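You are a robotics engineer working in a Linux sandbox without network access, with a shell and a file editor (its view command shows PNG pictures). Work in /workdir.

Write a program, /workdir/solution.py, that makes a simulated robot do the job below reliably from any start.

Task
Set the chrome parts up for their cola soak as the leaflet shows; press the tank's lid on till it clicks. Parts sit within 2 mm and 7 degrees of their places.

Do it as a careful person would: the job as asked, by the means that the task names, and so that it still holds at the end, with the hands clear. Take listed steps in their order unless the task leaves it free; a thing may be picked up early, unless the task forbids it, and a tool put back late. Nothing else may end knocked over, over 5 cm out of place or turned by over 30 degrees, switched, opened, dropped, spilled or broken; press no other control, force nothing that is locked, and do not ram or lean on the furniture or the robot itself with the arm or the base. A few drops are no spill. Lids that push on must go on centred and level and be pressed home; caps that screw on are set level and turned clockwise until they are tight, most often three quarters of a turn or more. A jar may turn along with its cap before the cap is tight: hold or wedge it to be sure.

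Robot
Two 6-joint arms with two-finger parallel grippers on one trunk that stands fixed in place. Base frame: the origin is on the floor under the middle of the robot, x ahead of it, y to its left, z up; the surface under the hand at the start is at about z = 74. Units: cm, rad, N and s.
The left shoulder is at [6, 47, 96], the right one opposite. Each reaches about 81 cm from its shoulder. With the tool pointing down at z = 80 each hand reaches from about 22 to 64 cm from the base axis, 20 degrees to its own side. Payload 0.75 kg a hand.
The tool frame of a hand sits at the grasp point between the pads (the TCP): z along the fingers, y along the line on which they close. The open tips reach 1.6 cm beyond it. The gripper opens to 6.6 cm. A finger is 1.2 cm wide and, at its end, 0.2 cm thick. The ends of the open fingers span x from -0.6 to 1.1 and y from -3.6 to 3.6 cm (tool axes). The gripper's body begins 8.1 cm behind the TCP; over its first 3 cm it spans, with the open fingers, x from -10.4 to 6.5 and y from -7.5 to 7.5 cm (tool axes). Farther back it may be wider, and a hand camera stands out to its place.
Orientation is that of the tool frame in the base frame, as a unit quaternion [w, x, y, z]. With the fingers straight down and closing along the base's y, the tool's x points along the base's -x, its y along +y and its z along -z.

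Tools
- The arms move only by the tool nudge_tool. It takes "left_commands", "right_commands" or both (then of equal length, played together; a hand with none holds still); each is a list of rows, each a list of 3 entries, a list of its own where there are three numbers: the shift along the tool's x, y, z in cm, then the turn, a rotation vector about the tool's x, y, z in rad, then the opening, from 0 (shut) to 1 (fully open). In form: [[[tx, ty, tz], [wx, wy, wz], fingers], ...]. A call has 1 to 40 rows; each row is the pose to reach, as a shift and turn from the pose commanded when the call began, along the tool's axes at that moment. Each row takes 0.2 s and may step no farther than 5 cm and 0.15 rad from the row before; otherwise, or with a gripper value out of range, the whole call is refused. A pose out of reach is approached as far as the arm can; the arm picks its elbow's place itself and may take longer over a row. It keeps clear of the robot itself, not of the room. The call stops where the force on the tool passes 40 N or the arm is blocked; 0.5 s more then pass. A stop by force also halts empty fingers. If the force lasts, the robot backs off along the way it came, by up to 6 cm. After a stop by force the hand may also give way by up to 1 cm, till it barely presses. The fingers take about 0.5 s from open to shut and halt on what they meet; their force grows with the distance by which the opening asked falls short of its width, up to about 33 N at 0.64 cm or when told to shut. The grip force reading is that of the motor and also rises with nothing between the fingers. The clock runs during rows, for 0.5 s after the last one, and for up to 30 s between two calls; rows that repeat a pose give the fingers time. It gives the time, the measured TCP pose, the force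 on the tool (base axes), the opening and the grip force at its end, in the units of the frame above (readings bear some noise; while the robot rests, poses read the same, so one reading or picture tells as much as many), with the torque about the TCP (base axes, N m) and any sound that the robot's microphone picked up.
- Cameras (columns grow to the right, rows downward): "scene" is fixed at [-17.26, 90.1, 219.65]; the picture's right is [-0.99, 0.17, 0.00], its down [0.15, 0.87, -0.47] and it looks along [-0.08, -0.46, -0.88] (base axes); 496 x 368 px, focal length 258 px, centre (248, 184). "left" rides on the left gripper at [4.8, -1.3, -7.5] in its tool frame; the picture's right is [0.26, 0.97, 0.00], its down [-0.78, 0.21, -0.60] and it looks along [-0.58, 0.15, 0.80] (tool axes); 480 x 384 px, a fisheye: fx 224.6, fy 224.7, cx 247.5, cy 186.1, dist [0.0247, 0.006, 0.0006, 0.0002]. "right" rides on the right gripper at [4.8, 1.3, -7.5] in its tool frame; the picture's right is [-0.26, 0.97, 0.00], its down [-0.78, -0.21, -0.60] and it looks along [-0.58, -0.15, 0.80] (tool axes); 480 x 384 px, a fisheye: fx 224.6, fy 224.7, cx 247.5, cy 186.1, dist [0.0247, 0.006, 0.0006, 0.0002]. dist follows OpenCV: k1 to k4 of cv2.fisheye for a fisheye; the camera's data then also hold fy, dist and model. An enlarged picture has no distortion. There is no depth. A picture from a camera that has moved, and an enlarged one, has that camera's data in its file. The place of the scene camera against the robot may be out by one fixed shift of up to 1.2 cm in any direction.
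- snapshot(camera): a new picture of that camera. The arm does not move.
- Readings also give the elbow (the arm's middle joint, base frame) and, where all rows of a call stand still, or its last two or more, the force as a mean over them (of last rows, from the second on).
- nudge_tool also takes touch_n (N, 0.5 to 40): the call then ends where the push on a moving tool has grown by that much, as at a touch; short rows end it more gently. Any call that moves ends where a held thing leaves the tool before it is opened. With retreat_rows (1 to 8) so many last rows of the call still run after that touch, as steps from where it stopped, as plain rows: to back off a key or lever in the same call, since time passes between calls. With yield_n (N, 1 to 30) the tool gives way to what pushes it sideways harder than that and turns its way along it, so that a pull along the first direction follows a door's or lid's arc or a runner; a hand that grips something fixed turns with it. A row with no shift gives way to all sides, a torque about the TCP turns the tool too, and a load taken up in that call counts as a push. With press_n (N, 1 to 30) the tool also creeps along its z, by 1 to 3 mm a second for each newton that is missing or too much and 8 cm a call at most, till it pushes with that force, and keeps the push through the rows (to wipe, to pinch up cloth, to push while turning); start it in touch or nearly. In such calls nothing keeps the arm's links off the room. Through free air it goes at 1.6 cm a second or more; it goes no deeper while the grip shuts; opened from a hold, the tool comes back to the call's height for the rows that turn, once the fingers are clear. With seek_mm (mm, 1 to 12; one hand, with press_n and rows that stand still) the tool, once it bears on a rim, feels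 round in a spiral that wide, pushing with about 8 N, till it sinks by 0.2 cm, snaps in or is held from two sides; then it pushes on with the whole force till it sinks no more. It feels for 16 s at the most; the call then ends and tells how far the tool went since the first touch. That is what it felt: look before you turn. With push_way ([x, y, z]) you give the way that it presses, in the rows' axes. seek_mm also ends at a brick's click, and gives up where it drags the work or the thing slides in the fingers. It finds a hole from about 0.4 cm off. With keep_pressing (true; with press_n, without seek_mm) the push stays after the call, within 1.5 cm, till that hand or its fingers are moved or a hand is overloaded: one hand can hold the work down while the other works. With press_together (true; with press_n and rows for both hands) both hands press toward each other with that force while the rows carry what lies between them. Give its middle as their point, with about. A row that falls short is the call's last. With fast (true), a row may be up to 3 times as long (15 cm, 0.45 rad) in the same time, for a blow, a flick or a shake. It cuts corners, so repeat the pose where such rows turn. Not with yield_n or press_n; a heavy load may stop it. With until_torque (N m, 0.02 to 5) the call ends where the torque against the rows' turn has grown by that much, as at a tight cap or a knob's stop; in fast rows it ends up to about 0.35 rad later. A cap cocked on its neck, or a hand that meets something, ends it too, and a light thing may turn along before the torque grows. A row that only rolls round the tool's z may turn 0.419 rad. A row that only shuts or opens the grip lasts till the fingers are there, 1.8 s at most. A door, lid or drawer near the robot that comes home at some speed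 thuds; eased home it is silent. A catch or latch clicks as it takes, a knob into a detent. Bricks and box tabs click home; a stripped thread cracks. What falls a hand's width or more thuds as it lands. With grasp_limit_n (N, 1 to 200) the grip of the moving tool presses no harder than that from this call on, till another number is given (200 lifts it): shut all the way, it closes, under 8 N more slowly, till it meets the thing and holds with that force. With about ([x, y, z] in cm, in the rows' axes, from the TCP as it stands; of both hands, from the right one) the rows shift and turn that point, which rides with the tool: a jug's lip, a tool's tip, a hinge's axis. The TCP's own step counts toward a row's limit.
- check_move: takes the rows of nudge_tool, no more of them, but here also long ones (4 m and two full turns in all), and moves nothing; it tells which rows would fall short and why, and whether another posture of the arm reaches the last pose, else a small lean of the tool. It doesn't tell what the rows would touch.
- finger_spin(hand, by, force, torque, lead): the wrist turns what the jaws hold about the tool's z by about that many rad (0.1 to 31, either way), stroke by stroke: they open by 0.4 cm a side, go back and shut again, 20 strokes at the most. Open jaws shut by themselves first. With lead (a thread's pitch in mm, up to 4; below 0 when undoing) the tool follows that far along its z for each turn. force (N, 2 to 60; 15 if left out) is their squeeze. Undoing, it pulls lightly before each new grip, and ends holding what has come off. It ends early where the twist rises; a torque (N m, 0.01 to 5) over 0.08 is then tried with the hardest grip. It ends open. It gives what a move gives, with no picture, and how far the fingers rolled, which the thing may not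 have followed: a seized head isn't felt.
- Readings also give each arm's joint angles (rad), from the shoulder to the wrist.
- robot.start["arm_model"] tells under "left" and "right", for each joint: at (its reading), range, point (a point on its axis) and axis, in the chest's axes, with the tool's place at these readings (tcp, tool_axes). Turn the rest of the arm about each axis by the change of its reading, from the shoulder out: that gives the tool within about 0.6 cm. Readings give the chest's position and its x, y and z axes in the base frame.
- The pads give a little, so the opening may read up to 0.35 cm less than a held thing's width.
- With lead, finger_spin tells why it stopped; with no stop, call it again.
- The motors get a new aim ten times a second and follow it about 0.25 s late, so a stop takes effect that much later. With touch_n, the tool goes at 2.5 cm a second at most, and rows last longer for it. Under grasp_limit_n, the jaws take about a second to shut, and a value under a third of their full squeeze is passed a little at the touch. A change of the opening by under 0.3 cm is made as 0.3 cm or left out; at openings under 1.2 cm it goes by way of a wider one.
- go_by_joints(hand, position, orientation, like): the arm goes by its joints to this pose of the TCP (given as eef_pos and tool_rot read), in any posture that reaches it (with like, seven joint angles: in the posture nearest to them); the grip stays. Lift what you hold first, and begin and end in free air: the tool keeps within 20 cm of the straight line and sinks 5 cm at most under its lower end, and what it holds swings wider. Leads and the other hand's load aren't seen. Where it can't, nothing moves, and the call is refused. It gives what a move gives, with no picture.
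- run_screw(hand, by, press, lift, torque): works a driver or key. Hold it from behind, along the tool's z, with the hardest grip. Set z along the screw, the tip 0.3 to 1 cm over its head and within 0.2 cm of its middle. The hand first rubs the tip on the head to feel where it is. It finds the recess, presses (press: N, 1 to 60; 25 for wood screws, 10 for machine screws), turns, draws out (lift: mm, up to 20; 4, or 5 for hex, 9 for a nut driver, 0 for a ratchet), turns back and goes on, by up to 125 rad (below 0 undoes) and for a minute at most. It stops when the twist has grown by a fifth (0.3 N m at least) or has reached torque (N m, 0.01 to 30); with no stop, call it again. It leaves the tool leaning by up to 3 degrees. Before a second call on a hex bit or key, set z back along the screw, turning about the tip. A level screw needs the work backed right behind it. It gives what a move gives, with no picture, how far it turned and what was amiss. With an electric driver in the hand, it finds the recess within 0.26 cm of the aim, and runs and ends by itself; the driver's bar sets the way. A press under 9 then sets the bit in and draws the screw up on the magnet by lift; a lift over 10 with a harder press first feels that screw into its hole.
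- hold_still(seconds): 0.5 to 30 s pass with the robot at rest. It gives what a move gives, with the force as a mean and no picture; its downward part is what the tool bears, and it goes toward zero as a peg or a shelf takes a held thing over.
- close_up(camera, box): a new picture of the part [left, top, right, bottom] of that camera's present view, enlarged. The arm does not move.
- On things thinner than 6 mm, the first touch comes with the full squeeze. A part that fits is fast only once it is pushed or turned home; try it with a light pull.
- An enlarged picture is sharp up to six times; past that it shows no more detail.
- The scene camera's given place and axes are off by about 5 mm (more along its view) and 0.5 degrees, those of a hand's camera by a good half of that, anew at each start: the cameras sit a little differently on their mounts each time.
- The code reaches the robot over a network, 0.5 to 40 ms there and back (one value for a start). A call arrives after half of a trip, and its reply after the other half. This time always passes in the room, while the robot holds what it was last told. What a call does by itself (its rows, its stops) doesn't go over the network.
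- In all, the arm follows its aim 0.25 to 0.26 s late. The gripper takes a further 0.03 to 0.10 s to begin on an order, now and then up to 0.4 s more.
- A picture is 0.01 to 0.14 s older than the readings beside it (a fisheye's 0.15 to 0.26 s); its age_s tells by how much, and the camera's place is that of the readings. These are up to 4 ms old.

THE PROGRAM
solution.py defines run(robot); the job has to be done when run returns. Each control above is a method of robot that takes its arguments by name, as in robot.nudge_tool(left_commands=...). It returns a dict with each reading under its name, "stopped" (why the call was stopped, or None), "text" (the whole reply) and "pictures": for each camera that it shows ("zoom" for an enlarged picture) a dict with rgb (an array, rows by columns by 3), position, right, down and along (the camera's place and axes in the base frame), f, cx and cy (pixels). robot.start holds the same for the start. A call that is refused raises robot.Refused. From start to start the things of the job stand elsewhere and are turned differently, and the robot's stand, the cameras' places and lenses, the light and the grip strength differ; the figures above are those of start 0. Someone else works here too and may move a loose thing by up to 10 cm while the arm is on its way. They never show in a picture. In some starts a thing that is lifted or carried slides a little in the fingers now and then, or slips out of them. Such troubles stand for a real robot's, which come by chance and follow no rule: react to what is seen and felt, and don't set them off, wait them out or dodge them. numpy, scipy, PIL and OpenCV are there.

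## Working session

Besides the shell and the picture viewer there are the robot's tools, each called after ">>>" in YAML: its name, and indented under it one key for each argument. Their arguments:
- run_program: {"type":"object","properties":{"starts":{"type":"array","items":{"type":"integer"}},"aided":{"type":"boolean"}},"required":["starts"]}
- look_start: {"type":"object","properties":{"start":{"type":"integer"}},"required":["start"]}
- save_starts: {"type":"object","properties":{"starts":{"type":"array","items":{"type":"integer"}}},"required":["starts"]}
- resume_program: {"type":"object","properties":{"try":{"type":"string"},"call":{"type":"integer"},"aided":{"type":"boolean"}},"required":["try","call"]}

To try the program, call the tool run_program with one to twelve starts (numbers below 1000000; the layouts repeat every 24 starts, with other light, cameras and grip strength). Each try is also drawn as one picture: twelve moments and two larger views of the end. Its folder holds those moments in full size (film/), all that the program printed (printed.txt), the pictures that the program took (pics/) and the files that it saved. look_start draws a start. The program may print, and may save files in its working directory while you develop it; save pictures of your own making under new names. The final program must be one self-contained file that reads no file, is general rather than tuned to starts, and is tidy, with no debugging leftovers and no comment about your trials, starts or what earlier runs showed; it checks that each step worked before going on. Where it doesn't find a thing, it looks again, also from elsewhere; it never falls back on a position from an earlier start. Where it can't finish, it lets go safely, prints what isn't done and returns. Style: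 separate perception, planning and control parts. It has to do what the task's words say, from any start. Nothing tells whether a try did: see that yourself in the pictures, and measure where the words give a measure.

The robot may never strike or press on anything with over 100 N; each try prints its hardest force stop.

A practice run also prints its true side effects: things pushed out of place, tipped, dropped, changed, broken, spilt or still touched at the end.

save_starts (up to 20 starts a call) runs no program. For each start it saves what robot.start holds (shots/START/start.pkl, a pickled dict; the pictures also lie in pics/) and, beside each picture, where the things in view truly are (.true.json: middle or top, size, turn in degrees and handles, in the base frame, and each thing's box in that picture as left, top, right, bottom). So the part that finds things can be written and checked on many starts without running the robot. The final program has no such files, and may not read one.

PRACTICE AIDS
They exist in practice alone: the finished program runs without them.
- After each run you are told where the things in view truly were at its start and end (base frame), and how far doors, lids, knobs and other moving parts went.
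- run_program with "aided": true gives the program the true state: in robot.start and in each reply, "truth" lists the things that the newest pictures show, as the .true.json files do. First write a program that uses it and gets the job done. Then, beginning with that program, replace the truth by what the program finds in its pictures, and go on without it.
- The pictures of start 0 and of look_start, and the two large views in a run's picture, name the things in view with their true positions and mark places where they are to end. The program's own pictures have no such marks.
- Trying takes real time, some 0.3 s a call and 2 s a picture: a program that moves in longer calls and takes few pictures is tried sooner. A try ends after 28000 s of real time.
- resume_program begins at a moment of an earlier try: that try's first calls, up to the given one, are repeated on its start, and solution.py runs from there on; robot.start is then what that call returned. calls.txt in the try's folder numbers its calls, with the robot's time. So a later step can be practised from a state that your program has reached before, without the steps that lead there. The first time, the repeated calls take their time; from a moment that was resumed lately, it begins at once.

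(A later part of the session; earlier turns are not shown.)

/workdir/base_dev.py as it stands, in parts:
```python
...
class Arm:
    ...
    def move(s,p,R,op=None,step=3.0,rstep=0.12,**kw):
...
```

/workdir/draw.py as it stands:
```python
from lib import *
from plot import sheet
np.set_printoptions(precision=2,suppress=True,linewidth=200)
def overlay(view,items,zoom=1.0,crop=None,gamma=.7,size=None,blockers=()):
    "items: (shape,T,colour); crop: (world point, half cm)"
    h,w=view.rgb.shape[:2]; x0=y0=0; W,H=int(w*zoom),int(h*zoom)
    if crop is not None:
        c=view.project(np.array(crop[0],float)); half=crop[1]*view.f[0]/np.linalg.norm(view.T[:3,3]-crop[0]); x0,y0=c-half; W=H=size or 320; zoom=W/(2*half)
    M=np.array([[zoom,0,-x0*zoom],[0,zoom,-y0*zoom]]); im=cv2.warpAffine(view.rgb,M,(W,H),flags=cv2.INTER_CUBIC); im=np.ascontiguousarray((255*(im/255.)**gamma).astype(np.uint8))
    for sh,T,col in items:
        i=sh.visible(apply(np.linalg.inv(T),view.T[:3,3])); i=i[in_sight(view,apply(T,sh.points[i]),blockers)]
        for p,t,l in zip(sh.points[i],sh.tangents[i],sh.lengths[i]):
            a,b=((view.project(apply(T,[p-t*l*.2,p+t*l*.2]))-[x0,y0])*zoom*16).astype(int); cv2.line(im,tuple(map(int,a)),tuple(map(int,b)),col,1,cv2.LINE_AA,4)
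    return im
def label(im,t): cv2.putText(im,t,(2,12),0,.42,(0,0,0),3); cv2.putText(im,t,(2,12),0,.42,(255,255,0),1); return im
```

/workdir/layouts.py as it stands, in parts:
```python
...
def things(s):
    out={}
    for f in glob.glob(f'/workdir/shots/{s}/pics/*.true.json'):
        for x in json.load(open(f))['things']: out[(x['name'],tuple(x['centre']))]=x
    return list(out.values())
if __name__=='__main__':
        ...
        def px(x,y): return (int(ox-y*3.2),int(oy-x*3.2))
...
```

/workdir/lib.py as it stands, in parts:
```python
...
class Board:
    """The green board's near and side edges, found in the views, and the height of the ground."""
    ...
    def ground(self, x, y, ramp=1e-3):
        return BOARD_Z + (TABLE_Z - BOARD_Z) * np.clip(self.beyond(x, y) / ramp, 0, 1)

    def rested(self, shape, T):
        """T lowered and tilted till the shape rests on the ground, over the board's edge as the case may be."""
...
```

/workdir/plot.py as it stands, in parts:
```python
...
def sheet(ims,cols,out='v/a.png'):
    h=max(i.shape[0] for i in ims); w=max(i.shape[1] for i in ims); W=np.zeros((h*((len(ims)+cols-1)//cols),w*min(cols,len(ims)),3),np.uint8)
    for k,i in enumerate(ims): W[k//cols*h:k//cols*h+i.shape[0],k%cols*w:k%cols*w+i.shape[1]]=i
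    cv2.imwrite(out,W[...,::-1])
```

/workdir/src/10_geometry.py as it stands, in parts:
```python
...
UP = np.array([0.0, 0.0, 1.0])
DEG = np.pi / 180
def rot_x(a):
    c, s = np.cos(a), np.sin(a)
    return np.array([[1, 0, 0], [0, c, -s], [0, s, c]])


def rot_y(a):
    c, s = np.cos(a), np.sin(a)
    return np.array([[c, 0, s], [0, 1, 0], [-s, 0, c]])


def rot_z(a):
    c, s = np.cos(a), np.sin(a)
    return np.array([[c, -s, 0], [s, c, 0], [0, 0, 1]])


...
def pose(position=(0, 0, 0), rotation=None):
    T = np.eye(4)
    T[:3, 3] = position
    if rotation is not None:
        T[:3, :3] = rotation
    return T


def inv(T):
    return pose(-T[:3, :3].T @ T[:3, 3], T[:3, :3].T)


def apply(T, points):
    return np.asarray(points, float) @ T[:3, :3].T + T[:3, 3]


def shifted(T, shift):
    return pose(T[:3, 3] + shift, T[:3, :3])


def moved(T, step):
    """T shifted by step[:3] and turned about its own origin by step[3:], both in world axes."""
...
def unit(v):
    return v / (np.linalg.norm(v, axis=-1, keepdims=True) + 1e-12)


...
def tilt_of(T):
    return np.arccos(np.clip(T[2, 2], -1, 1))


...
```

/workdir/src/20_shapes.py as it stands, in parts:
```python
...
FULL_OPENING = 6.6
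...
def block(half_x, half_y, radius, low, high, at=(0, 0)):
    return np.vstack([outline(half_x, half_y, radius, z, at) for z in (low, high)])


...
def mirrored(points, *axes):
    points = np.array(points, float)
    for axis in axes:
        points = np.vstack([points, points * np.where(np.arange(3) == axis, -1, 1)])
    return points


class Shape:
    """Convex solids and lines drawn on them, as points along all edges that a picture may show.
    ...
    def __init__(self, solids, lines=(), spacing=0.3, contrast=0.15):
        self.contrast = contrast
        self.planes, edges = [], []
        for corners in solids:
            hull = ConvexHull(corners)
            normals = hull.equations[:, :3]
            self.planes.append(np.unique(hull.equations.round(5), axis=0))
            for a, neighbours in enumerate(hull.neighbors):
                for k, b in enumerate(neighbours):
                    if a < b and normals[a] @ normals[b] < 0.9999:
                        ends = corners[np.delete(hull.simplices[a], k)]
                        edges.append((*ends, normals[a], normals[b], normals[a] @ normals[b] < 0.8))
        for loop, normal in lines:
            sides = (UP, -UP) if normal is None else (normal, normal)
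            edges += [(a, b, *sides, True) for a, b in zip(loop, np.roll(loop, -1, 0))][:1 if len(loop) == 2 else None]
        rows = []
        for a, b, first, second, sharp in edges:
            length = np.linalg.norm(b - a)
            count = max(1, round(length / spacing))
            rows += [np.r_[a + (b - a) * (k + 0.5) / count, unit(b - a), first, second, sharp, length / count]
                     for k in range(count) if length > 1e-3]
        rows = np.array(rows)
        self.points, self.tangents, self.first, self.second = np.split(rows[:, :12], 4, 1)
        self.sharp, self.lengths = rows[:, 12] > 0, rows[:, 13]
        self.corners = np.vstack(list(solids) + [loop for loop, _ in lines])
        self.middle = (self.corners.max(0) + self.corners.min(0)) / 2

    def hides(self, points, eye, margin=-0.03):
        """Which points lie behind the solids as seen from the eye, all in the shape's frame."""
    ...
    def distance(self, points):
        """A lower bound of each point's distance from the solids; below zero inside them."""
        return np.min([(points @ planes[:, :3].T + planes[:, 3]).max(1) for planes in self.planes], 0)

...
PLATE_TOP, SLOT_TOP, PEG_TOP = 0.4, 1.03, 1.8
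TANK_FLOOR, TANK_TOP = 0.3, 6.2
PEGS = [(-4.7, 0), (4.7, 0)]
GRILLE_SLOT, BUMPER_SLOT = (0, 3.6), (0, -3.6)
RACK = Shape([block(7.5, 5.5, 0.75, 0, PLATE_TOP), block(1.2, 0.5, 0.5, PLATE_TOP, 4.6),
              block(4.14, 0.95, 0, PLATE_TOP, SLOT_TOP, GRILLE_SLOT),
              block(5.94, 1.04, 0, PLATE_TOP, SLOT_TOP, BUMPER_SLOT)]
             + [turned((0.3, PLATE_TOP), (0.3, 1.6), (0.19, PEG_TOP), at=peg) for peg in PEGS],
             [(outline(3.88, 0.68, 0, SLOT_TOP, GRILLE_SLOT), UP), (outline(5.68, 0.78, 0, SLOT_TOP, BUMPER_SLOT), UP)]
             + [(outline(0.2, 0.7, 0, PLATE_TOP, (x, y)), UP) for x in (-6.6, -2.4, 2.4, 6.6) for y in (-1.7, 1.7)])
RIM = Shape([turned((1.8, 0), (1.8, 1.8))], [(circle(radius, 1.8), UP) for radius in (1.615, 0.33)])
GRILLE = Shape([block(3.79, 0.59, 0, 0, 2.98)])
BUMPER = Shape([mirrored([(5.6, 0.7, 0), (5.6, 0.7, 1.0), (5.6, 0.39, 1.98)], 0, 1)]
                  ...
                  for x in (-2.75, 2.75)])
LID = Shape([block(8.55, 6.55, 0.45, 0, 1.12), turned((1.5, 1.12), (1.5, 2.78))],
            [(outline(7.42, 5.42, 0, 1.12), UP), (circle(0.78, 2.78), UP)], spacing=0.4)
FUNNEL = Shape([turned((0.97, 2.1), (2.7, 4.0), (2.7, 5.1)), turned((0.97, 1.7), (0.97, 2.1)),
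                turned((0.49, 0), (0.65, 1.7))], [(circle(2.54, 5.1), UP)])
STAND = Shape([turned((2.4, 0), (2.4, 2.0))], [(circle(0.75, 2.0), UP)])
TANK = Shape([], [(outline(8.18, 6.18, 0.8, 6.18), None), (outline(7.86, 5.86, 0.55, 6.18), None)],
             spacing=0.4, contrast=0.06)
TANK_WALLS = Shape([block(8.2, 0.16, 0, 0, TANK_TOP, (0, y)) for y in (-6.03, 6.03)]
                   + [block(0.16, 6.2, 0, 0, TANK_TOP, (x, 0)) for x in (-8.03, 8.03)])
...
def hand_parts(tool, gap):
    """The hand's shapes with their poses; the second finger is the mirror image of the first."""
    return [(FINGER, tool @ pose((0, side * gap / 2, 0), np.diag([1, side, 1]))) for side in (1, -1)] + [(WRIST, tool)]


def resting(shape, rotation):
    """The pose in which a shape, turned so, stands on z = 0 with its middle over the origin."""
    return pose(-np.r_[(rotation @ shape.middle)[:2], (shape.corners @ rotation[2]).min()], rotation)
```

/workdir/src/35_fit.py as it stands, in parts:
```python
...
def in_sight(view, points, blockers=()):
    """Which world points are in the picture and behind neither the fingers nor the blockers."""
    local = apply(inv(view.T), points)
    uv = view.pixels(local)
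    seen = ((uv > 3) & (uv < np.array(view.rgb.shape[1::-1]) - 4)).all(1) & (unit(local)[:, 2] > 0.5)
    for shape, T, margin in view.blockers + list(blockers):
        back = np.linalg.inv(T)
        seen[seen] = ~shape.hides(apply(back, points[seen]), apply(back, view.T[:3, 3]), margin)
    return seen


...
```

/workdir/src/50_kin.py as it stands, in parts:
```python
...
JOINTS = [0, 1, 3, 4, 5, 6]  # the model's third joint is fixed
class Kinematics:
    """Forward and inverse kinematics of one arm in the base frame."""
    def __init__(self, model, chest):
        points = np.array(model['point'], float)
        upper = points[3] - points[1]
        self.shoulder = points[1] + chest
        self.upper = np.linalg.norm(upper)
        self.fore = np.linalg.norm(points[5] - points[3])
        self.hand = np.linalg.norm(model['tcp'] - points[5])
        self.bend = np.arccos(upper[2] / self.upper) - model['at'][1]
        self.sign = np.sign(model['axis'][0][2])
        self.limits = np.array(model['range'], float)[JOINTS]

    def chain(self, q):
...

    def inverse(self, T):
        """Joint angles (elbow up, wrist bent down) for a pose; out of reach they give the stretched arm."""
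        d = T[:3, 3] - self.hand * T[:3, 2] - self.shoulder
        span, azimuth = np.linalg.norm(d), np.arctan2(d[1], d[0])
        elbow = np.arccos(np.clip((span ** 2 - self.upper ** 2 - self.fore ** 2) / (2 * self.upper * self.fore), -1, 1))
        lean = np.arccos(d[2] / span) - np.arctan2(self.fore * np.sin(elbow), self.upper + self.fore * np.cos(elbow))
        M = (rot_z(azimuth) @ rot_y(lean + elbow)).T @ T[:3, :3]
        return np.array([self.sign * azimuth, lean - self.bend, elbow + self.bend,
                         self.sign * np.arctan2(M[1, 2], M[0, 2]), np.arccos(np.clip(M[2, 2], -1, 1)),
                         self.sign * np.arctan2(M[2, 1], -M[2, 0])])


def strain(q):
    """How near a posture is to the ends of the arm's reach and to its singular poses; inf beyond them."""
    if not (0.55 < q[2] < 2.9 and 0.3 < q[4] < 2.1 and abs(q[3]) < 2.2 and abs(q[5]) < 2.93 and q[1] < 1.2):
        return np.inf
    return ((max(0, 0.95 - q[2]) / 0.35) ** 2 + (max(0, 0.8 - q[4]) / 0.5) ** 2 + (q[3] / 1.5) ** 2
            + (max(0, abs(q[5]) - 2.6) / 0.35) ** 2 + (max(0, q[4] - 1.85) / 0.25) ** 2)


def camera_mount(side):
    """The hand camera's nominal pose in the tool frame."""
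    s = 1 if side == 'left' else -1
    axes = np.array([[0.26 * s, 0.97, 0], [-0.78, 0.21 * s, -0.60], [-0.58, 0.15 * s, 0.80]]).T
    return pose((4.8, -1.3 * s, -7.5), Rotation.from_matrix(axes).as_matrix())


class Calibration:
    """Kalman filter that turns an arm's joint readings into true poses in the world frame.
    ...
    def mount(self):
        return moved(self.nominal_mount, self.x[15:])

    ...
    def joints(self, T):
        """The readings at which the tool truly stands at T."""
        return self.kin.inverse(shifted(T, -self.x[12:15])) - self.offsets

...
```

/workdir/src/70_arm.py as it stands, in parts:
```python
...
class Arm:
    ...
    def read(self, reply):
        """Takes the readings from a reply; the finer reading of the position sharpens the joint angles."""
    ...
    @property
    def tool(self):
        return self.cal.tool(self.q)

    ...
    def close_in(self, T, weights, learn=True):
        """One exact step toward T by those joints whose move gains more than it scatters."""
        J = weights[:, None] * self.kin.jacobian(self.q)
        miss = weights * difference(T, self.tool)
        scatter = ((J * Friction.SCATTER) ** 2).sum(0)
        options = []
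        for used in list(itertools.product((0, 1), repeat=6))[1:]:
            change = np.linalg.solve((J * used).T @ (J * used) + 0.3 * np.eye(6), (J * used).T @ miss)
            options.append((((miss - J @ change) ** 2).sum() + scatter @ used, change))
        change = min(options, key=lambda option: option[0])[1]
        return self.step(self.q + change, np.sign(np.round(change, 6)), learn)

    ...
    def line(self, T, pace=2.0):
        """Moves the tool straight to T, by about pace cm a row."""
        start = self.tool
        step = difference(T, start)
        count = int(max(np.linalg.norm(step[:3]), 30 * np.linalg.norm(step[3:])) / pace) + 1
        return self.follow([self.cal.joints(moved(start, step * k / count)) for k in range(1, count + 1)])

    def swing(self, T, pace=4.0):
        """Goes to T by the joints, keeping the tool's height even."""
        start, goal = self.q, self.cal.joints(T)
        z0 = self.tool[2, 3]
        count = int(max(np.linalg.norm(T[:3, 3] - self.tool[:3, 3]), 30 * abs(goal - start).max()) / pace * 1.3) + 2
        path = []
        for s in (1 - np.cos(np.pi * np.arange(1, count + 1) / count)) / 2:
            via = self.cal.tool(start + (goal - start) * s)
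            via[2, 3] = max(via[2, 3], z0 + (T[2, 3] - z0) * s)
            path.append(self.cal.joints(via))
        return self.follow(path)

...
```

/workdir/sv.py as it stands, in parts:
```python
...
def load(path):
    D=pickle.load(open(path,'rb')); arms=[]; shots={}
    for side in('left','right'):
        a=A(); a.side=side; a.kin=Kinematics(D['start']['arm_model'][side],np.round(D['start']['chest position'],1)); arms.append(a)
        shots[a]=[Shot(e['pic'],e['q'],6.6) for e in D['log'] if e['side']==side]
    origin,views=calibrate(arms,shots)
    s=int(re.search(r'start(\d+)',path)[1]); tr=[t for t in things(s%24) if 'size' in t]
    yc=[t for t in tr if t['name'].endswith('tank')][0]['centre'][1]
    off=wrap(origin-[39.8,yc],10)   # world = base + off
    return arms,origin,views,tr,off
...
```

View /workdir/v/bumper.png

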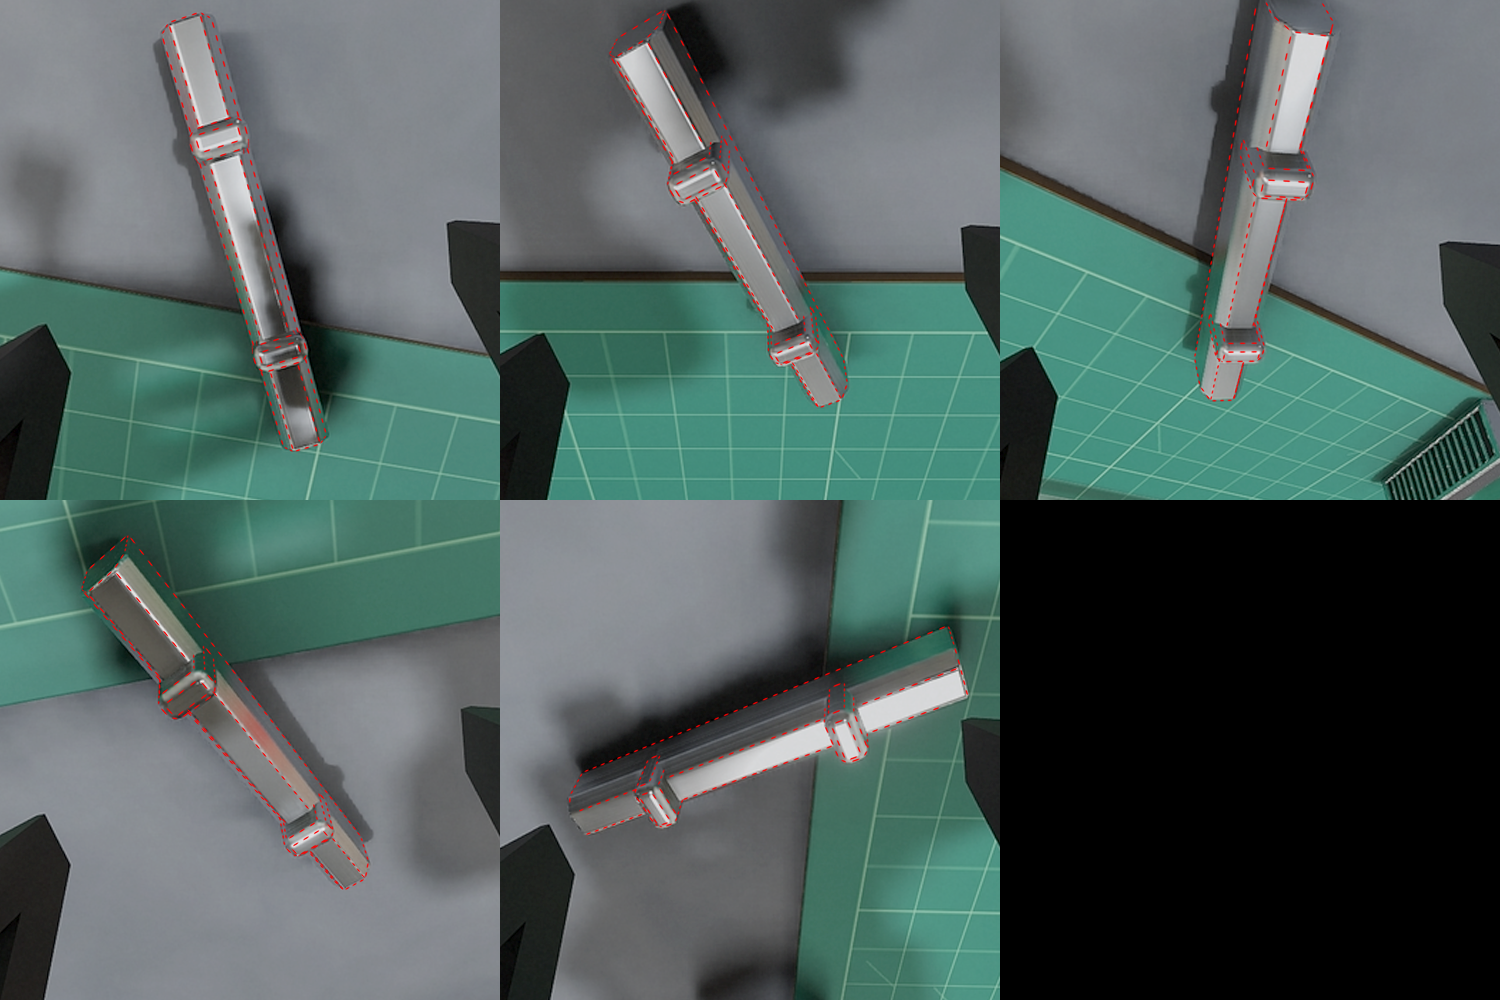

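```bash
cd /workdir && python3 - <<'E'
s=open('src/20_shapes.py').read()
a=s.index('GRILLE = Shape'); b=s.index('LID = Shape')
s=s[:a]+'''GRILLE = Shape([block(3.77, 0.58, 0, 0, 2.94)])
BUMPER = Shape([mirrored([(5.58, 0.67, 0), (5.58, 0.67, 1.25), (5.58, 0.385, 1.9)], 0, 1)]
               + [mirrored([(0.37, 0.69, 1.0), (0.37, 0.69, 2.44), (0.2, 0.51, 2.62)], 0, 1) + [x, 0, 0]
                  for x in (-2.7, 2.7)])
'''+s[b:]
s=s.replace('''        self.middle = (self.corners.max(0) + self.corners.min(0)) / 2
''','''        self.middle = (self.corners.max(0) + self.corners.min(0)) / 2
        self.radius = np.linalg.norm(self.corners - self.middle, axis=1).max()
''')
s+='''

def gap_between(first, A, second, B):
    """About how far two shapes at the poses A and B are apart; below zero where they overlap."""
    apart = np.linalg.norm(apply(A, first.middle) - apply(B, second.middle)) - first.radius - second.radius
    if apart > 3:
        return apart
    return min(second.distance(apply(inv(B) @ A, first.points)).min(),
               first.distance(apply(inv(A) @ B, second.points)).min())
'''
open('src/20_shapes.py','w').write(s)

for f in ('src/35_fit.py',):
    s=open(f).read().replace('np.linalg.inv(T)','inv(T)'); open(f,'w').write(s)

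s=open('src/50_kin.py').read()
a=s.index('    def inverse(self, T):'); b=s.index('def camera_mount')
s=s[:a]+'''    def inverse(self, T):
        """Joint angles (elbow up, wrist bent down) for one pose or many; out of reach, the stretched arm."""
        d = T[..., :3, 3] - self.hand * T[..., :3, 2] - self.shoulder
        span, azimuth = np.linalg.norm(d, axis=-1), np.arctan2(d[..., 1], d[..., 0])
        elbow = np.arccos(np.clip((span ** 2 - self.upper ** 2 - self.fore ** 2) / (2 * self.upper * self.fore), -1, 1))
        lean = (np.arccos(d[..., 2] / span)
                - np.arctan2(self.fore * np.sin(elbow), self.upper + self.fore * np.cos(elbow)))
        ca, sa, cp, sp = np.cos(azimuth), np.sin(azimuth), np.cos(lean + elbow), np.sin(lean + elbow)
        fore = np.stack([ca * cp, sa * cp, -sp, -sa, ca, 0 * ca, ca * sp, sa * sp, cp], -1)
        M = fore.reshape(span.shape + (3, 3)) @ T[..., :3, :3]
        return np.stack([self.sign * azimuth, lean - self.bend, elbow + self.bend,
                         self.sign * np.arctan2(M[..., 1, 2], M[..., 0, 2]), np.arccos(np.clip(M[..., 2, 2], -1, 1)),
                         self.sign * np.arctan2(M[..., 2, 1], -M[..., 2, 0])], -1)


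def strain(q):
    """How near postures are to the ends of the arm's reach and to its singular poses; inf beyond them."""
    _, lift, elbow, twist, bend, roll = np.moveaxis(q, -1, 0)
    allowed = (lift < 1.15) & (abs(elbow - 1.7) < 1.15) & (abs(twist) < 2.2) & (abs(bend - 1.2) < 0.9) & (abs(roll) < 2.9)
    excess = [(0.95 - elbow) / 0.35, abs(twist) / 1.5, (0.8 - bend) / 0.5, (bend - 1.85) / 0.25, (abs(roll) - 2.6) / 0.3]
    return np.where(allowed, (np.maximum(excess, 0) ** 2).sum(0), np.inf)


'''+s[b:]
s=s.replace("        self.limits = np.array(model['range'], float)[JOINTS]\n","")
open('src/50_kin.py','w').write(s)

s=open('src/10_geometry.py').read()
s=s.replace('''    return pose(T[:3, 3] + shift, T[:3, :3])


def moved''','''    """One pose, or many, shifted in world axes."""
    return T + pose(shift) - np.eye(4)


def raised(T, height):
    return shifted(T, height * UP)


def moved''')
open('src/10_geometry.py','w').write(s)
E
cat > src/25_kinds.py <<'E'


# ======================================================================================
# The kinds of things: how they look, how they may lie and where they may be gripped
# ======================================================================================

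PINCH = np.array([0.3, 0, 1.2])  # the spot between the fingertips, in the tool frame
X, Y = np.eye(3)[:2]
TILTS = (-45, -36, -28, -20, -13, -6, 0, 6, 13, 20, 28, 36, 45)
ALL_ROUND = TILTS + tuple(range(55, 310, 14))


class Grip:
    """The tool's pose in a thing's frame, and the thing's width there."""

    def __init__(self, T, width, cost=0.0):
        self.T, self.width, self.cost = T, width, cost


def pinches(point, closing, approach, width, tilts=TILTS, cost=0.0):
    """The grips at a point with the hand either way round, and tilted about the line on which it closes."""
    frames = [np.stack([np.cross(y, approach), y, approach], 1) @ rot_y(tilt * DEG)
              for y in (closing, -closing) for tilt in tilts]
    return [Grip(pose(point - R @ PINCH, R), width, cost) for R in frames]


class Kind:
    """A kind of thing. It looks the same after a turn by period about its z; rests are the ways it may lie."""

    def __init__(self, name, shape, colour, period, grips=(), rests=(), body=None):
        self.name, self.shape, self.colour, self.period, self.grips = name, shape, colour, period, list(grips)
        self.body = body or shape
        self.rests = [np.eye(3)] + list(rests)
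        self.turns = np.array([pose(rotation=rot_z(a)) for a in np.arange(0, 6.28, period or 15 * DEG)])


ON_SIDE, UPSIDE_DOWN = rot_x(90 * DEG), rot_x(180 * DEG)

tank_kind = Kind('tank', TANK, 'glass', np.pi, body=TANK_WALLS,
                 grips=[grip for x in (-5, 0, 5) for grip in pinches((x, 6.02, 4.8), Y, -UP, 0.33, cost=abs(x) / 20)]
                 + [grip for y in (-3, 0, 3) for grip in pinches((8.02, y, 4.8), X, -UP, 0.33, cost=0.3)])
rack_kind = Kind('rack', RACK, 'yellow', 2 * np.pi,
                 pinches((0, 0, 3.3), Y, -UP, 1.0) + pinches((0, 0, 3.3), X, -UP, 2.4, cost=2))
lid_kind = Kind('lid', LID, 'blue', np.pi,
                [grip for a in np.arange(0, 180, 15) for grip in pinches((0, 0, 1.95), rot_z(a * DEG) @ Y, -UP, 3.0)])
stand_kind = Kind('funnel stand', STAND, 'wood', 0)
funnel_kind = Kind('funnel', FUNNEL, 'red', 0, pinches((0, 0, 4.45), Y, -UP, 5.4, ALL_ROUND),
                   [rot_y(63 * DEG), UPSIDE_DOWN])
rim_kind = Kind('rim', RIM, 'grey', 0, pinches((0, 0, 1.05), Y, -UP, 3.6, ALL_ROUND), [rot_y(90 * DEG), UPSIDE_DOWN])
grille_kind = Kind('grille', GRILLE, 'grey', np.pi, rests=[ON_SIDE],
                   grips=pinches((0, 0, 2.0), Y, -UP, 1.2) + pinches((1.5, 0, 2.0), Y, -UP, 1.2, cost=0.5)
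                   + [grip for x in (-2.8, 2.8) for grip in pinches((x, 0.1, 1.5), UP, -Y, 3.0)])
bumper_kind = Kind('bumper', BUMPER, 'grey', np.pi, rests=[ON_SIDE],
                   grips=pinches((0, 0, 1.15), Y, -UP, 1.4)
                   + [grip for x in (-4.6, 4.6) for grip in pinches((x, 0.05, 0.95), UP, -Y, 1.9)])


class Thing:
    """A thing in the room. It stands by itself, or rides with its carrier: another thing or a hand."""

    def __init__(self, kind, T):
        self.kind, self.carrier, self.local = kind, None, T

    @property
    def T(self):
        return self.local if self.carrier is None else self.carrier.T @ self.local

    @T.setter
    def T(self, T):
        self.local = T if self.carrier is None else inv(self.carrier.T) @ T

    def ride(self, carrier):
        T = self.T
        self.carrier = carrier
        self.T = T

    def rides(self, carrier):
        return self.carrier is carrier or (isinstance(self.carrier, Thing) and self.carrier.rides(carrier))

    @property
    def middle(self):
        return apply(self.T, self.kind.body.middle)
E
cat > src/60_room.py <<'E'


# ======================================================================================
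# Planning: room to move
# ======================================================================================

CLUTTER_TOP = 83.0  # nothing on or beside the board is higher, save for the leaflet and the can behind it


class Room:
    """The board and the things on and about it."""

    def __init__(self, board):
        self.board = board
        self.things = []

    def one(self, kind):
        return next((thing for thing in self.things if thing.kind is kind), None)

    def outside(self, points):
        """How far points keep from the leaflet, the robot's stand and what stands beside the board."""
        x, y, z = points.T
        beside = np.minimum(x - 20, np.minimum(self.board.left + 9 - y, y - self.board.right + 1))
        return np.minimum(self.board.near + 32.5 - x, np.maximum(beside, z - CLUTTER_TOP)).min()

    def above_ground(self, points):
        return (points[:, 2] - self.board.ground(points[:, 0], points[:, 1])).min()

    def gaps(self, parts, ignore=()):
        """The gap between some shapes and each of the things."""
        return np.array([min(gap_between(shape, T, thing.kind.body, thing.T) for shape, T in parts)
                         for thing in self.things if thing not in ignore] + [9.0])

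    def crowding(self, tool, gap, ignore=(), least=0.03):
        """What it costs to have a hand at a pose: 0 with room to spare, inf where it touches something."""
        parts = hand_parts(tool, gap)
        fingers, wrist = (np.vstack([apply(T, shape.corners) for shape, T in some]) for some in (parts[:2], parts[2:]))
        if self.above_ground(fingers) < 0.08 or self.above_ground(wrist) < 0.8 or self.outside(np.r_[fingers, wrist]) < 0:
            return np.inf
        gaps = np.minimum(self.gaps(parts[:2], ignore), self.gaps(parts[2:], ignore) - 0.4)
        return np.inf if gaps.min() < least else 3 * (np.maximum(0.5 - gaps, 0) ** 2 / 0.25).sum()

    def route(self, arm, goal):
        """Tool poses from over the arm's present pose to over the goal, only as high as the way calls for."""
        start, end = arm.q, arm.cal.joints(goal)
        count = int(max(np.linalg.norm(goal[:3, 3] - arm.T[:3, 3]), 20 * abs(end - start).max()) / 2.2) + 2
        load = [thing for thing in self.things if thing.rides(arm)]
        vias, heights = [], []
        for s in (1 - np.cos(np.linspace(0, np.pi, count + 1))) / 2:
            via = arm.cal.tool(start + (end - start) * s)
            via[2, 3] = arm.T[2, 3] + (goal[2, 3] - arm.T[2, 3]) * s
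            for _ in range(40):
                parts = hand_parts(via, arm.gap) + [(thing.kind.body, via @ inv(arm.T) @ thing.T) for thing in load]
                points = np.vstack([apply(T, shape.corners) for shape, T in parts])
                lack = 1.5 - min(self.above_ground(points), self.gaps(parts, load).min())
                lack = lack if load else max(lack, CLUTTER_TOP - points[:, 2].min())
                if lack < 0.01:
                    break
                via = raised(via, max(lack, 0.4))
            vias.append(via)
            heights.append(via[2, 3])
        heights = ndimage.maximum_filter1d(heights, 5)
        heights = np.minimum(np.maximum.accumulate(heights), np.maximum.accumulate(heights[::-1])[::-1])
        return [raised(via, height - via[2, 3]) for via, height in zip(vias, heights)]
E
cat > src/65_plan.py <<'E'


# ======================================================================================
# Planning: grips and moves
# ======================================================================================

HOVER = 5.0
RELEASE = 0.45  # how much wider than a thing the fingers open to let it go


def approach_gap(grip):
    return min(FULL_OPENING, grip.width + 1.6)


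class Access:
    """What it costs one arm to hold a thing at any of some poses, grip by grip. Room is checked on demand."""

    def __init__(self, room, arm, thing, poses, picking, grips=None, extra=0.0):
        self.room, self.arm, self.thing, self.picking = room, arm, thing, picking
        self.grips = grips or thing.kind.grips
        self.poses = np.array(poses)
        self.tools = self.poses @ np.array([grip.T for grip in self.grips])[:, None]
        sight = unit(PINCH - arm.cal.mount[:3, 3])
        self.costs = (np.maximum(*(strain(arm.cal.joints(raised(self.tools, height))) for height in (0, HOVER + 2)))
                      + 2 * (1 + self.tools[..., 2, 2]) + 1 + self.tools[..., 2, :3] @ sight + extra)
        self.checked = np.zeros(self.costs.shape, bool)

    def refine(self, g):
        """Adds the crowding to a grip's cheapest pose; tells whether that was still to be done."""
        p = self.costs[g].argmin()
        if self.checked[g, p]:
            return False
        self.checked[g, p] = True
        grip, tool = self.grips[g], self.tools[g, p]
        gap = approach_gap(grip) if self.picking else min(FULL_OPENING, grip.width + RELEASE)
        ignore = [] if self.picking else [self.thing]
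        crowding = self.room.crowding(tool, gap, ignore)
        if np.isfinite(crowding):
            crowding = max(crowding, self.room.crowding(raised(tool, 2.0), gap, [self.thing]))
        self.costs[g, p] += crowding
        return True


class Plan:
    """One arm's grip on a thing, with the thing's pose at each end of the move."""

    def __init__(self, cost, arm, grip, poses):
        self.cost, self.arm, self.grip, self.poses = cost, arm, grip, poses


def cheapest(*accesses, limit=np.inf):
    """The plan with the one grip that suits all these accesses of an arm best, or None."""
    first = accesses[0]
    while True:
        totals = sum(access.costs.min(1) for access in accesses) + [grip.cost for grip in first.grips]
        g = totals.argmin()
        if totals[g] >= limit:
            return None
        if not any(access.refine(g) for access in accesses):
            return Plan(totals[g], first.arm, first.grips[g], [a.poses[a.costs[g].argmin()] for a in accesses])


def best_of(plans):
    return min((plan for plan in plans if plan), key=lambda plan: plan.cost, default=None)


class Seat:
    """A part's place on its host, the depth to which it sinks there, and the leans with which it may go in."""

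    def __init__(self, host, position, depth, leans=(0,), half_width=0.0):
        self.host, self.local, self.depth = host, pose(position), depth
        edge = pose((0, -np.sign(position[1]) * half_width, 0))
        self.leans = [edge @ pose(rotation=rot_x(np.sign(position[1]) * lean * DEG)) @ inv(edge) for lean in leans]

    @property
    def T(self):
        return self.host.T @ self.local

    def poses(self, kind):
        return [self.T @ lean @ turn for lean in self.leans for turn in kind.turns]


def seat_for(room, kind, index=0):
    """Where the leaflet has each kind of part. Slotted parts lean away from the tank's wall as they go in."""
    tank, rack, lid = map(room.one, (tank_kind, rack_kind, lid_kind))
    if kind is rack_kind:
        return Seat(tank, (0, 0, TANK_FLOOR), TANK_TOP - TANK_FLOOR)
    if kind is rim_kind:
        return Seat(rack, (*PEGS[index], PLATE_TOP), PEG_TOP - PLATE_TOP)
    if kind is grille_kind:
        return Seat(rack, (*GRILLE_SLOT, PLATE_TOP), SLOT_TOP - PLATE_TOP, (7,), 0.6)
    if kind is bumper_kind:
        return Seat(rack, (*BUMPER_SLOT, PLATE_TOP), SLOT_TOP - PLATE_TOP, (9,), 0.7)
    if kind is lid_kind:
        return Seat(tank, (0, 0, LID_SEAT), TANK_TOP - LID_SEAT)
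    return Seat(lid, (0, 0, NECK_TOP - 1.7), 1.7)


def direct_plan(room, arms, thing, goals):
    """One arm picks the thing up and sets it down at one of the goals."""
    return best_of(cheapest(Access(room, arm, thing, thing.T @ thing.kind.turns, True),
                            Access(room, arm, thing, goals, False)) for arm in arms)
E
sed -i 's/^TANK_FLOOR, TANK_TOP = 0.3, 6.2/TANK_FLOOR, TANK_TOP, LID_SEAT, NECK_TOP = 0.3, 6.2, 5.4, 2.8/' src/20_shapes.py
python3 - <<'E'
s=open('/workdir/src/70_arm.py').read()
s=s.replace("def tool(self):","def T(self):").replace("self.tool[","self.T[").replace("self.tool)","self.T)").replace("= self.tool\n","= self.T\n")
open('/workdir/src/70_arm.py','w').write(s)
E
python3 build.py
cat > off.py <<'E'
from draw import *
from layouts import things
import pickle,time
KINDS={k.name.split()[-1]:k for k in (tank_kind,rack_kind,lid_kind,stand_kind,funnel_kind,rim_kind,grille_kind,bumper_kind)}
class FakeArm:
    def __init__(s,st,side):
        s.side=side; s.kin=Kinematics(st['arm_model'][side],np.array([0,0,96.])); s.cal=Calibration(s.kin,side); s.gap=6.6; s.q=np.array(st[side+'_joint angles'])[JOINTS]
    @property
    def T(s): return s.cal.tool(s.q)
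def true_room(s,tr=None,off=(0,0)):
    tr=tr or things(s); b=[t for t in things(s) if t['name'].endswith('board')][0]
    B=Board.__new__(Board); B.near=b['centre'][0]-27+off[0]; B.left=b['centre'][1]+36+off[1]; B.right=B.left-72
    room=Room(B)
    for t in tr:
        k=KINDS.get(t['name'].split()[-1])
        if not k: continue
        R=rot_z(t['yaw']*DEG)
        if t['tilt']>40: R=R@(rot_y(63*DEG) if k is funnel_kind else ON_SIDE)
        T=shifted(resting(k.body,R),[t['centre'][0]+off[0],t['centre'][1]+off[1],0])
        room.things.append(Thing(k,raised(T,t['foot_top_z'][0]) if t['tilt']<1 else B.rested(k.body,raised(T,74.6))))
    return room
def fake_arms(s):
    st=pickle.load(open(f'shots/{s}/start.pkl','rb')); return [FakeArm(st,x) for x in('left','right')]
def map_room(room,title='',S=5):
    im=np.full((55*S,95*S,3),255,np.uint8); px=lambda P:np.c_[(48-P[:,1])*S,(76-P[:,0])*S].astype(np.int32); B=room.board
    cv2.polylines(im,[px(np.array([[B.near,B.left],[76,B.left],[76,B.right],[B.near,B.right]]))],True,(0,160,0))
    for t in room.things:
        col={'rack':(230,180,0),'lid':(0,0,255),'funnel':(255,0,0),'tank':(0,150,150),'rim':(0,0,0),'grille':(200,0,200),'bumper':(120,70,0)}.get(t.kind.name,(200,160,100))
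        cv2.polylines(im,[cv2.convexHull(px(apply(t.T,t.kind.body.corners)))],True,col,1 if tilt_of(t.T)<.6 else 2)
    return label(im,title)
if __name__=='__main__': sheet([map_room(true_room(s),str(s),4) for s in range(24)],5)
E
rm -f v/a.png; python3 off.py
```

```text
Traceback (most recent call last):
  File "/workdir/off.py", line 31, in <module>
    if __name__=='__main__': sheet([map_room(true_room(s),str(s),4) for s in range(24)],5)
                                             ~~~~~~~~~^^^
  File "/workdir/off.py", line 11, in true_room
    tr=tr or things(s); b=[t for t in things(s) if t['name'].endswith('board')][0]
                          ~~~~~~~~~~~~~~~~~~~~~~~~~~~~~~~~~~~~~~~~~~~~~~~~~~~~~^^^
IndexError: list index out of range
```

View /workdir/v/a.png

```text
The path /workdir/v/a.png does not exist. Please provide a valid path.
```

```bash
cd /workdir && python3 - <<'E'
s=open('off.py').read()
s=s.replace("t['name'].endswith('board')][0]","t['name'].endswith('tank')][0]").replace("b['centre'][0]-27+off[0]","37.8+off[0]")
open('off.py','w').write(s)
E
python3 off.py
```

```text
Traceback (most recent call last):
  File "/workdir/off.py", line 31, in <module>
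    if __name__=='__main__': sheet([map_room(true_room(s),str(s),4) for s in range(24)],5)
                                             ~~~~~~~~~^^^
  File "/workdir/off.py", line 11, in true_room
    tr=tr or things(s); b=[t for t in things(s) if t['name'].endswith('tank')][0]
                          ~~~~~~~~~~~~~~~~~~~~~~~~~~~~~~~~~~~~~~~~~~~~~~~~~~~~^^^
IndexError: list index out of range
```

View /workdir/v/a.png

```text
The path /workdir/v/a.png does not exist. Please provide a valid path.
```

```bash
cd /workdir && python3 - <<'E'
from layouts import things
for s in range(24):
    print(s,sorted(t['name'].split()[-1][:4] for t in things(s)))
E
ls shots/3 shots/3/pics
```

```text
0 ['boar', 'bump', 'feed', 'funn', 'gril', 'labe', 'lid', 'rack', 'rim', 'rim', 'stan', 't-sh', 'tank']
1 ['boar', 'bump', 'funn', 'gril', 'labe', 'lid', 'rack', 'rim', 'rim', 'stan', 'tank']
2 ['bump', 'funn', 'gril', 'labe', 'lid', 'rack', 'rim', 'rim', 'stan', 'tank']
3 ['bump', 'feed', 'funn', 'gril', 'labe', 'lid', 'rack', 'rim', 'rim', 'stan', 'tank']
4 ['bump', 'feed', 'funn', 'gril', 'labe', 'lid', 'rack', 'rim', 'rim', 'stan', 'tank']
5 ['boar', 'bump', 'feed', 'funn', 'gril', 'labe', 'lid', 'rack', 'rim', 'rim', 'stan', 'tank']
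6 ['boar', 'bump', 'feed', 'funn', 'gril', 'labe', 'lid', 'rack', 'rim', 'rim', 'stan', 'tank']
7 ['boar', 'bump', 'feed', 'funn', 'gril', 'labe', 'lid', 'rack', 'rim', 'rim', 'stan', 'tank']
8 ['bump', 'funn', 'gril', 'labe', 'lid', 'rack', 'rim', 'rim', 'stan', 'tank']
9 ['boar', 'bump', 'feed', 'funn', 'gril', 'labe', 'lid', 'rack', 'rim', 'rim', 'stan', 'tank']
10 ['boar', 'bump', 'feed', 'funn', 'gril', 'labe', 'lid', 'rack', 'rim', 'rim', 'stan', 'tank']
11 ['box', 'bump', 'feed', 'flap', 'funn', 'gril', 'labe', 'lid', 'rack', 'rim', 'rim', 'stan', 'tank', 'wall']
12 ['bump', 'funn', 'gril', 'lid', 'rack', 'rim', 'rim', 'stan', 't-sh', 'tank']
13 ['boar', 'bump', 'funn', 'gril', 'labe', 'lid', 'rack', 'rim', 'rim', 'stan', 'tank']
14 ['bump', 'funn', 'gril', 'lid', 'rack', 'rim', 'rim', 'stan', 'tank']
15 ['boar', 'bump', 'feed', 'funn', 'gril', 'labe', 'lid', 'rack', 'rim', 'rim', 'stan', 'tank']
16 ['boar', 'bump', 'funn', 'gril', 'lid', 'rack', 'rim', 'rim', 'stan', 'tank']
17 ['boar', 'bump', 'feed', 'funn', 'gril', 'labe', 'lid', 'rack', 'rim', 'rim', 'stan', 'tank']
18 ['boar', 'bump', 'feed', 'funn', 'gril', 'labe', 'lid', 'rack', 'rim', 'rim', 'stan', 'tank']
19 ['bump', 'funn', 'gril', 'labe', 'lid', 'rack', 'rim', 'rim', 'stan', 'tank']
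20 ['bump', 'funn', 'gril', 'lid', 'rack', 'rim', 'rim', 'stan']
21 ['bump', 'funn', 'gril', 'labe', 'lid', 'rack', 'rim', 'rim', 'stan', 'tank']
22 ['boar', 'bump', 'feed', 'funn', 'gril', 'labe', 'lid', 'rack', 'rim', 'rim', 'stan', 'tank']
23 ['boar', 'bump', 'feed', 'funn', 'gril', 'labe', 'lid', 'rack', 'rim', 'rim', 'stan', 'tank']
shots/3:
pics
start.pkl

shots/3/pics:
000_left.json
000_left.png
000_left.true.json
000_right.json
000_right.png
000_right.true.json
000_scene.json
000_scene.png
000_scene.true.json
```

```bash
cd /workdir && python3 - <<'E'
s=open('layouts.py').read()
s=s.replace("    return list(out.values())","""    out=list(out.values())
    if not any(t['name'].endswith('tank') for t in out):
        y=[t for t in out if t['name'].endswith('stand')][0]['centre'][1]+21.5
        out.append(dict(name='glass soak tank',centre=[57.8,y,77.7],size=[16.4,12.4,6.2],yaw=-90.,tilt=0,foot_top_z=[74.6,80.8]))
    return out""")
open('layouts.py','w').write(s)
from layouts import things
for t in things(11):
    if t['name'].split()[-1] in('box','flap','wall','feeder'): print(t)
E
python3 off.py
```

```text
{'name': 'label feeder', 'centre': [48.1, -38.0, 77.7], 'size': [12.0, 11.8, 7.5], 'yaw': -90.0, 'tilt': 0, 'foot_top_z': [74.0, 81.5], 'box': [-11, 87, 57, 155]}
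{'name': 'blue rim set box', 'centre': [48.0, -52.5, 75.5], 'size': [5.0, 7.5, 3.0], 'yaw': -90.0, 'tilt': 0, 'foot_top_z': [74.0, 77.0], 'box': [-15, 96, 4, 135]}
{'name': 'brown carton left top flap', 'centre': [36.5, -54.0, 74.8], 'handles': [[39.5, -54.0, 74.8]], 'moves': 'turns', 'axis': [0.0, 1.0, -0.03], 'pivot': [32.7, -54.0, 74.8], 'now': 0.0, 'shut_open': [90.0, 0.0], 'box': [-9, 51, 18, 97]}
{'name': 'brown carton left wall', 'centre': [28.0, -54.0, 74.8], 'moves': 'turns', 'axis': [-1.0, 0.0, 0.0], 'pivot': [28.0, -61.5, 74.9], 'now': 2.0, 'shut_open': [90.0, 0.0], 'box': [-1, 42, 12, 65]}
```

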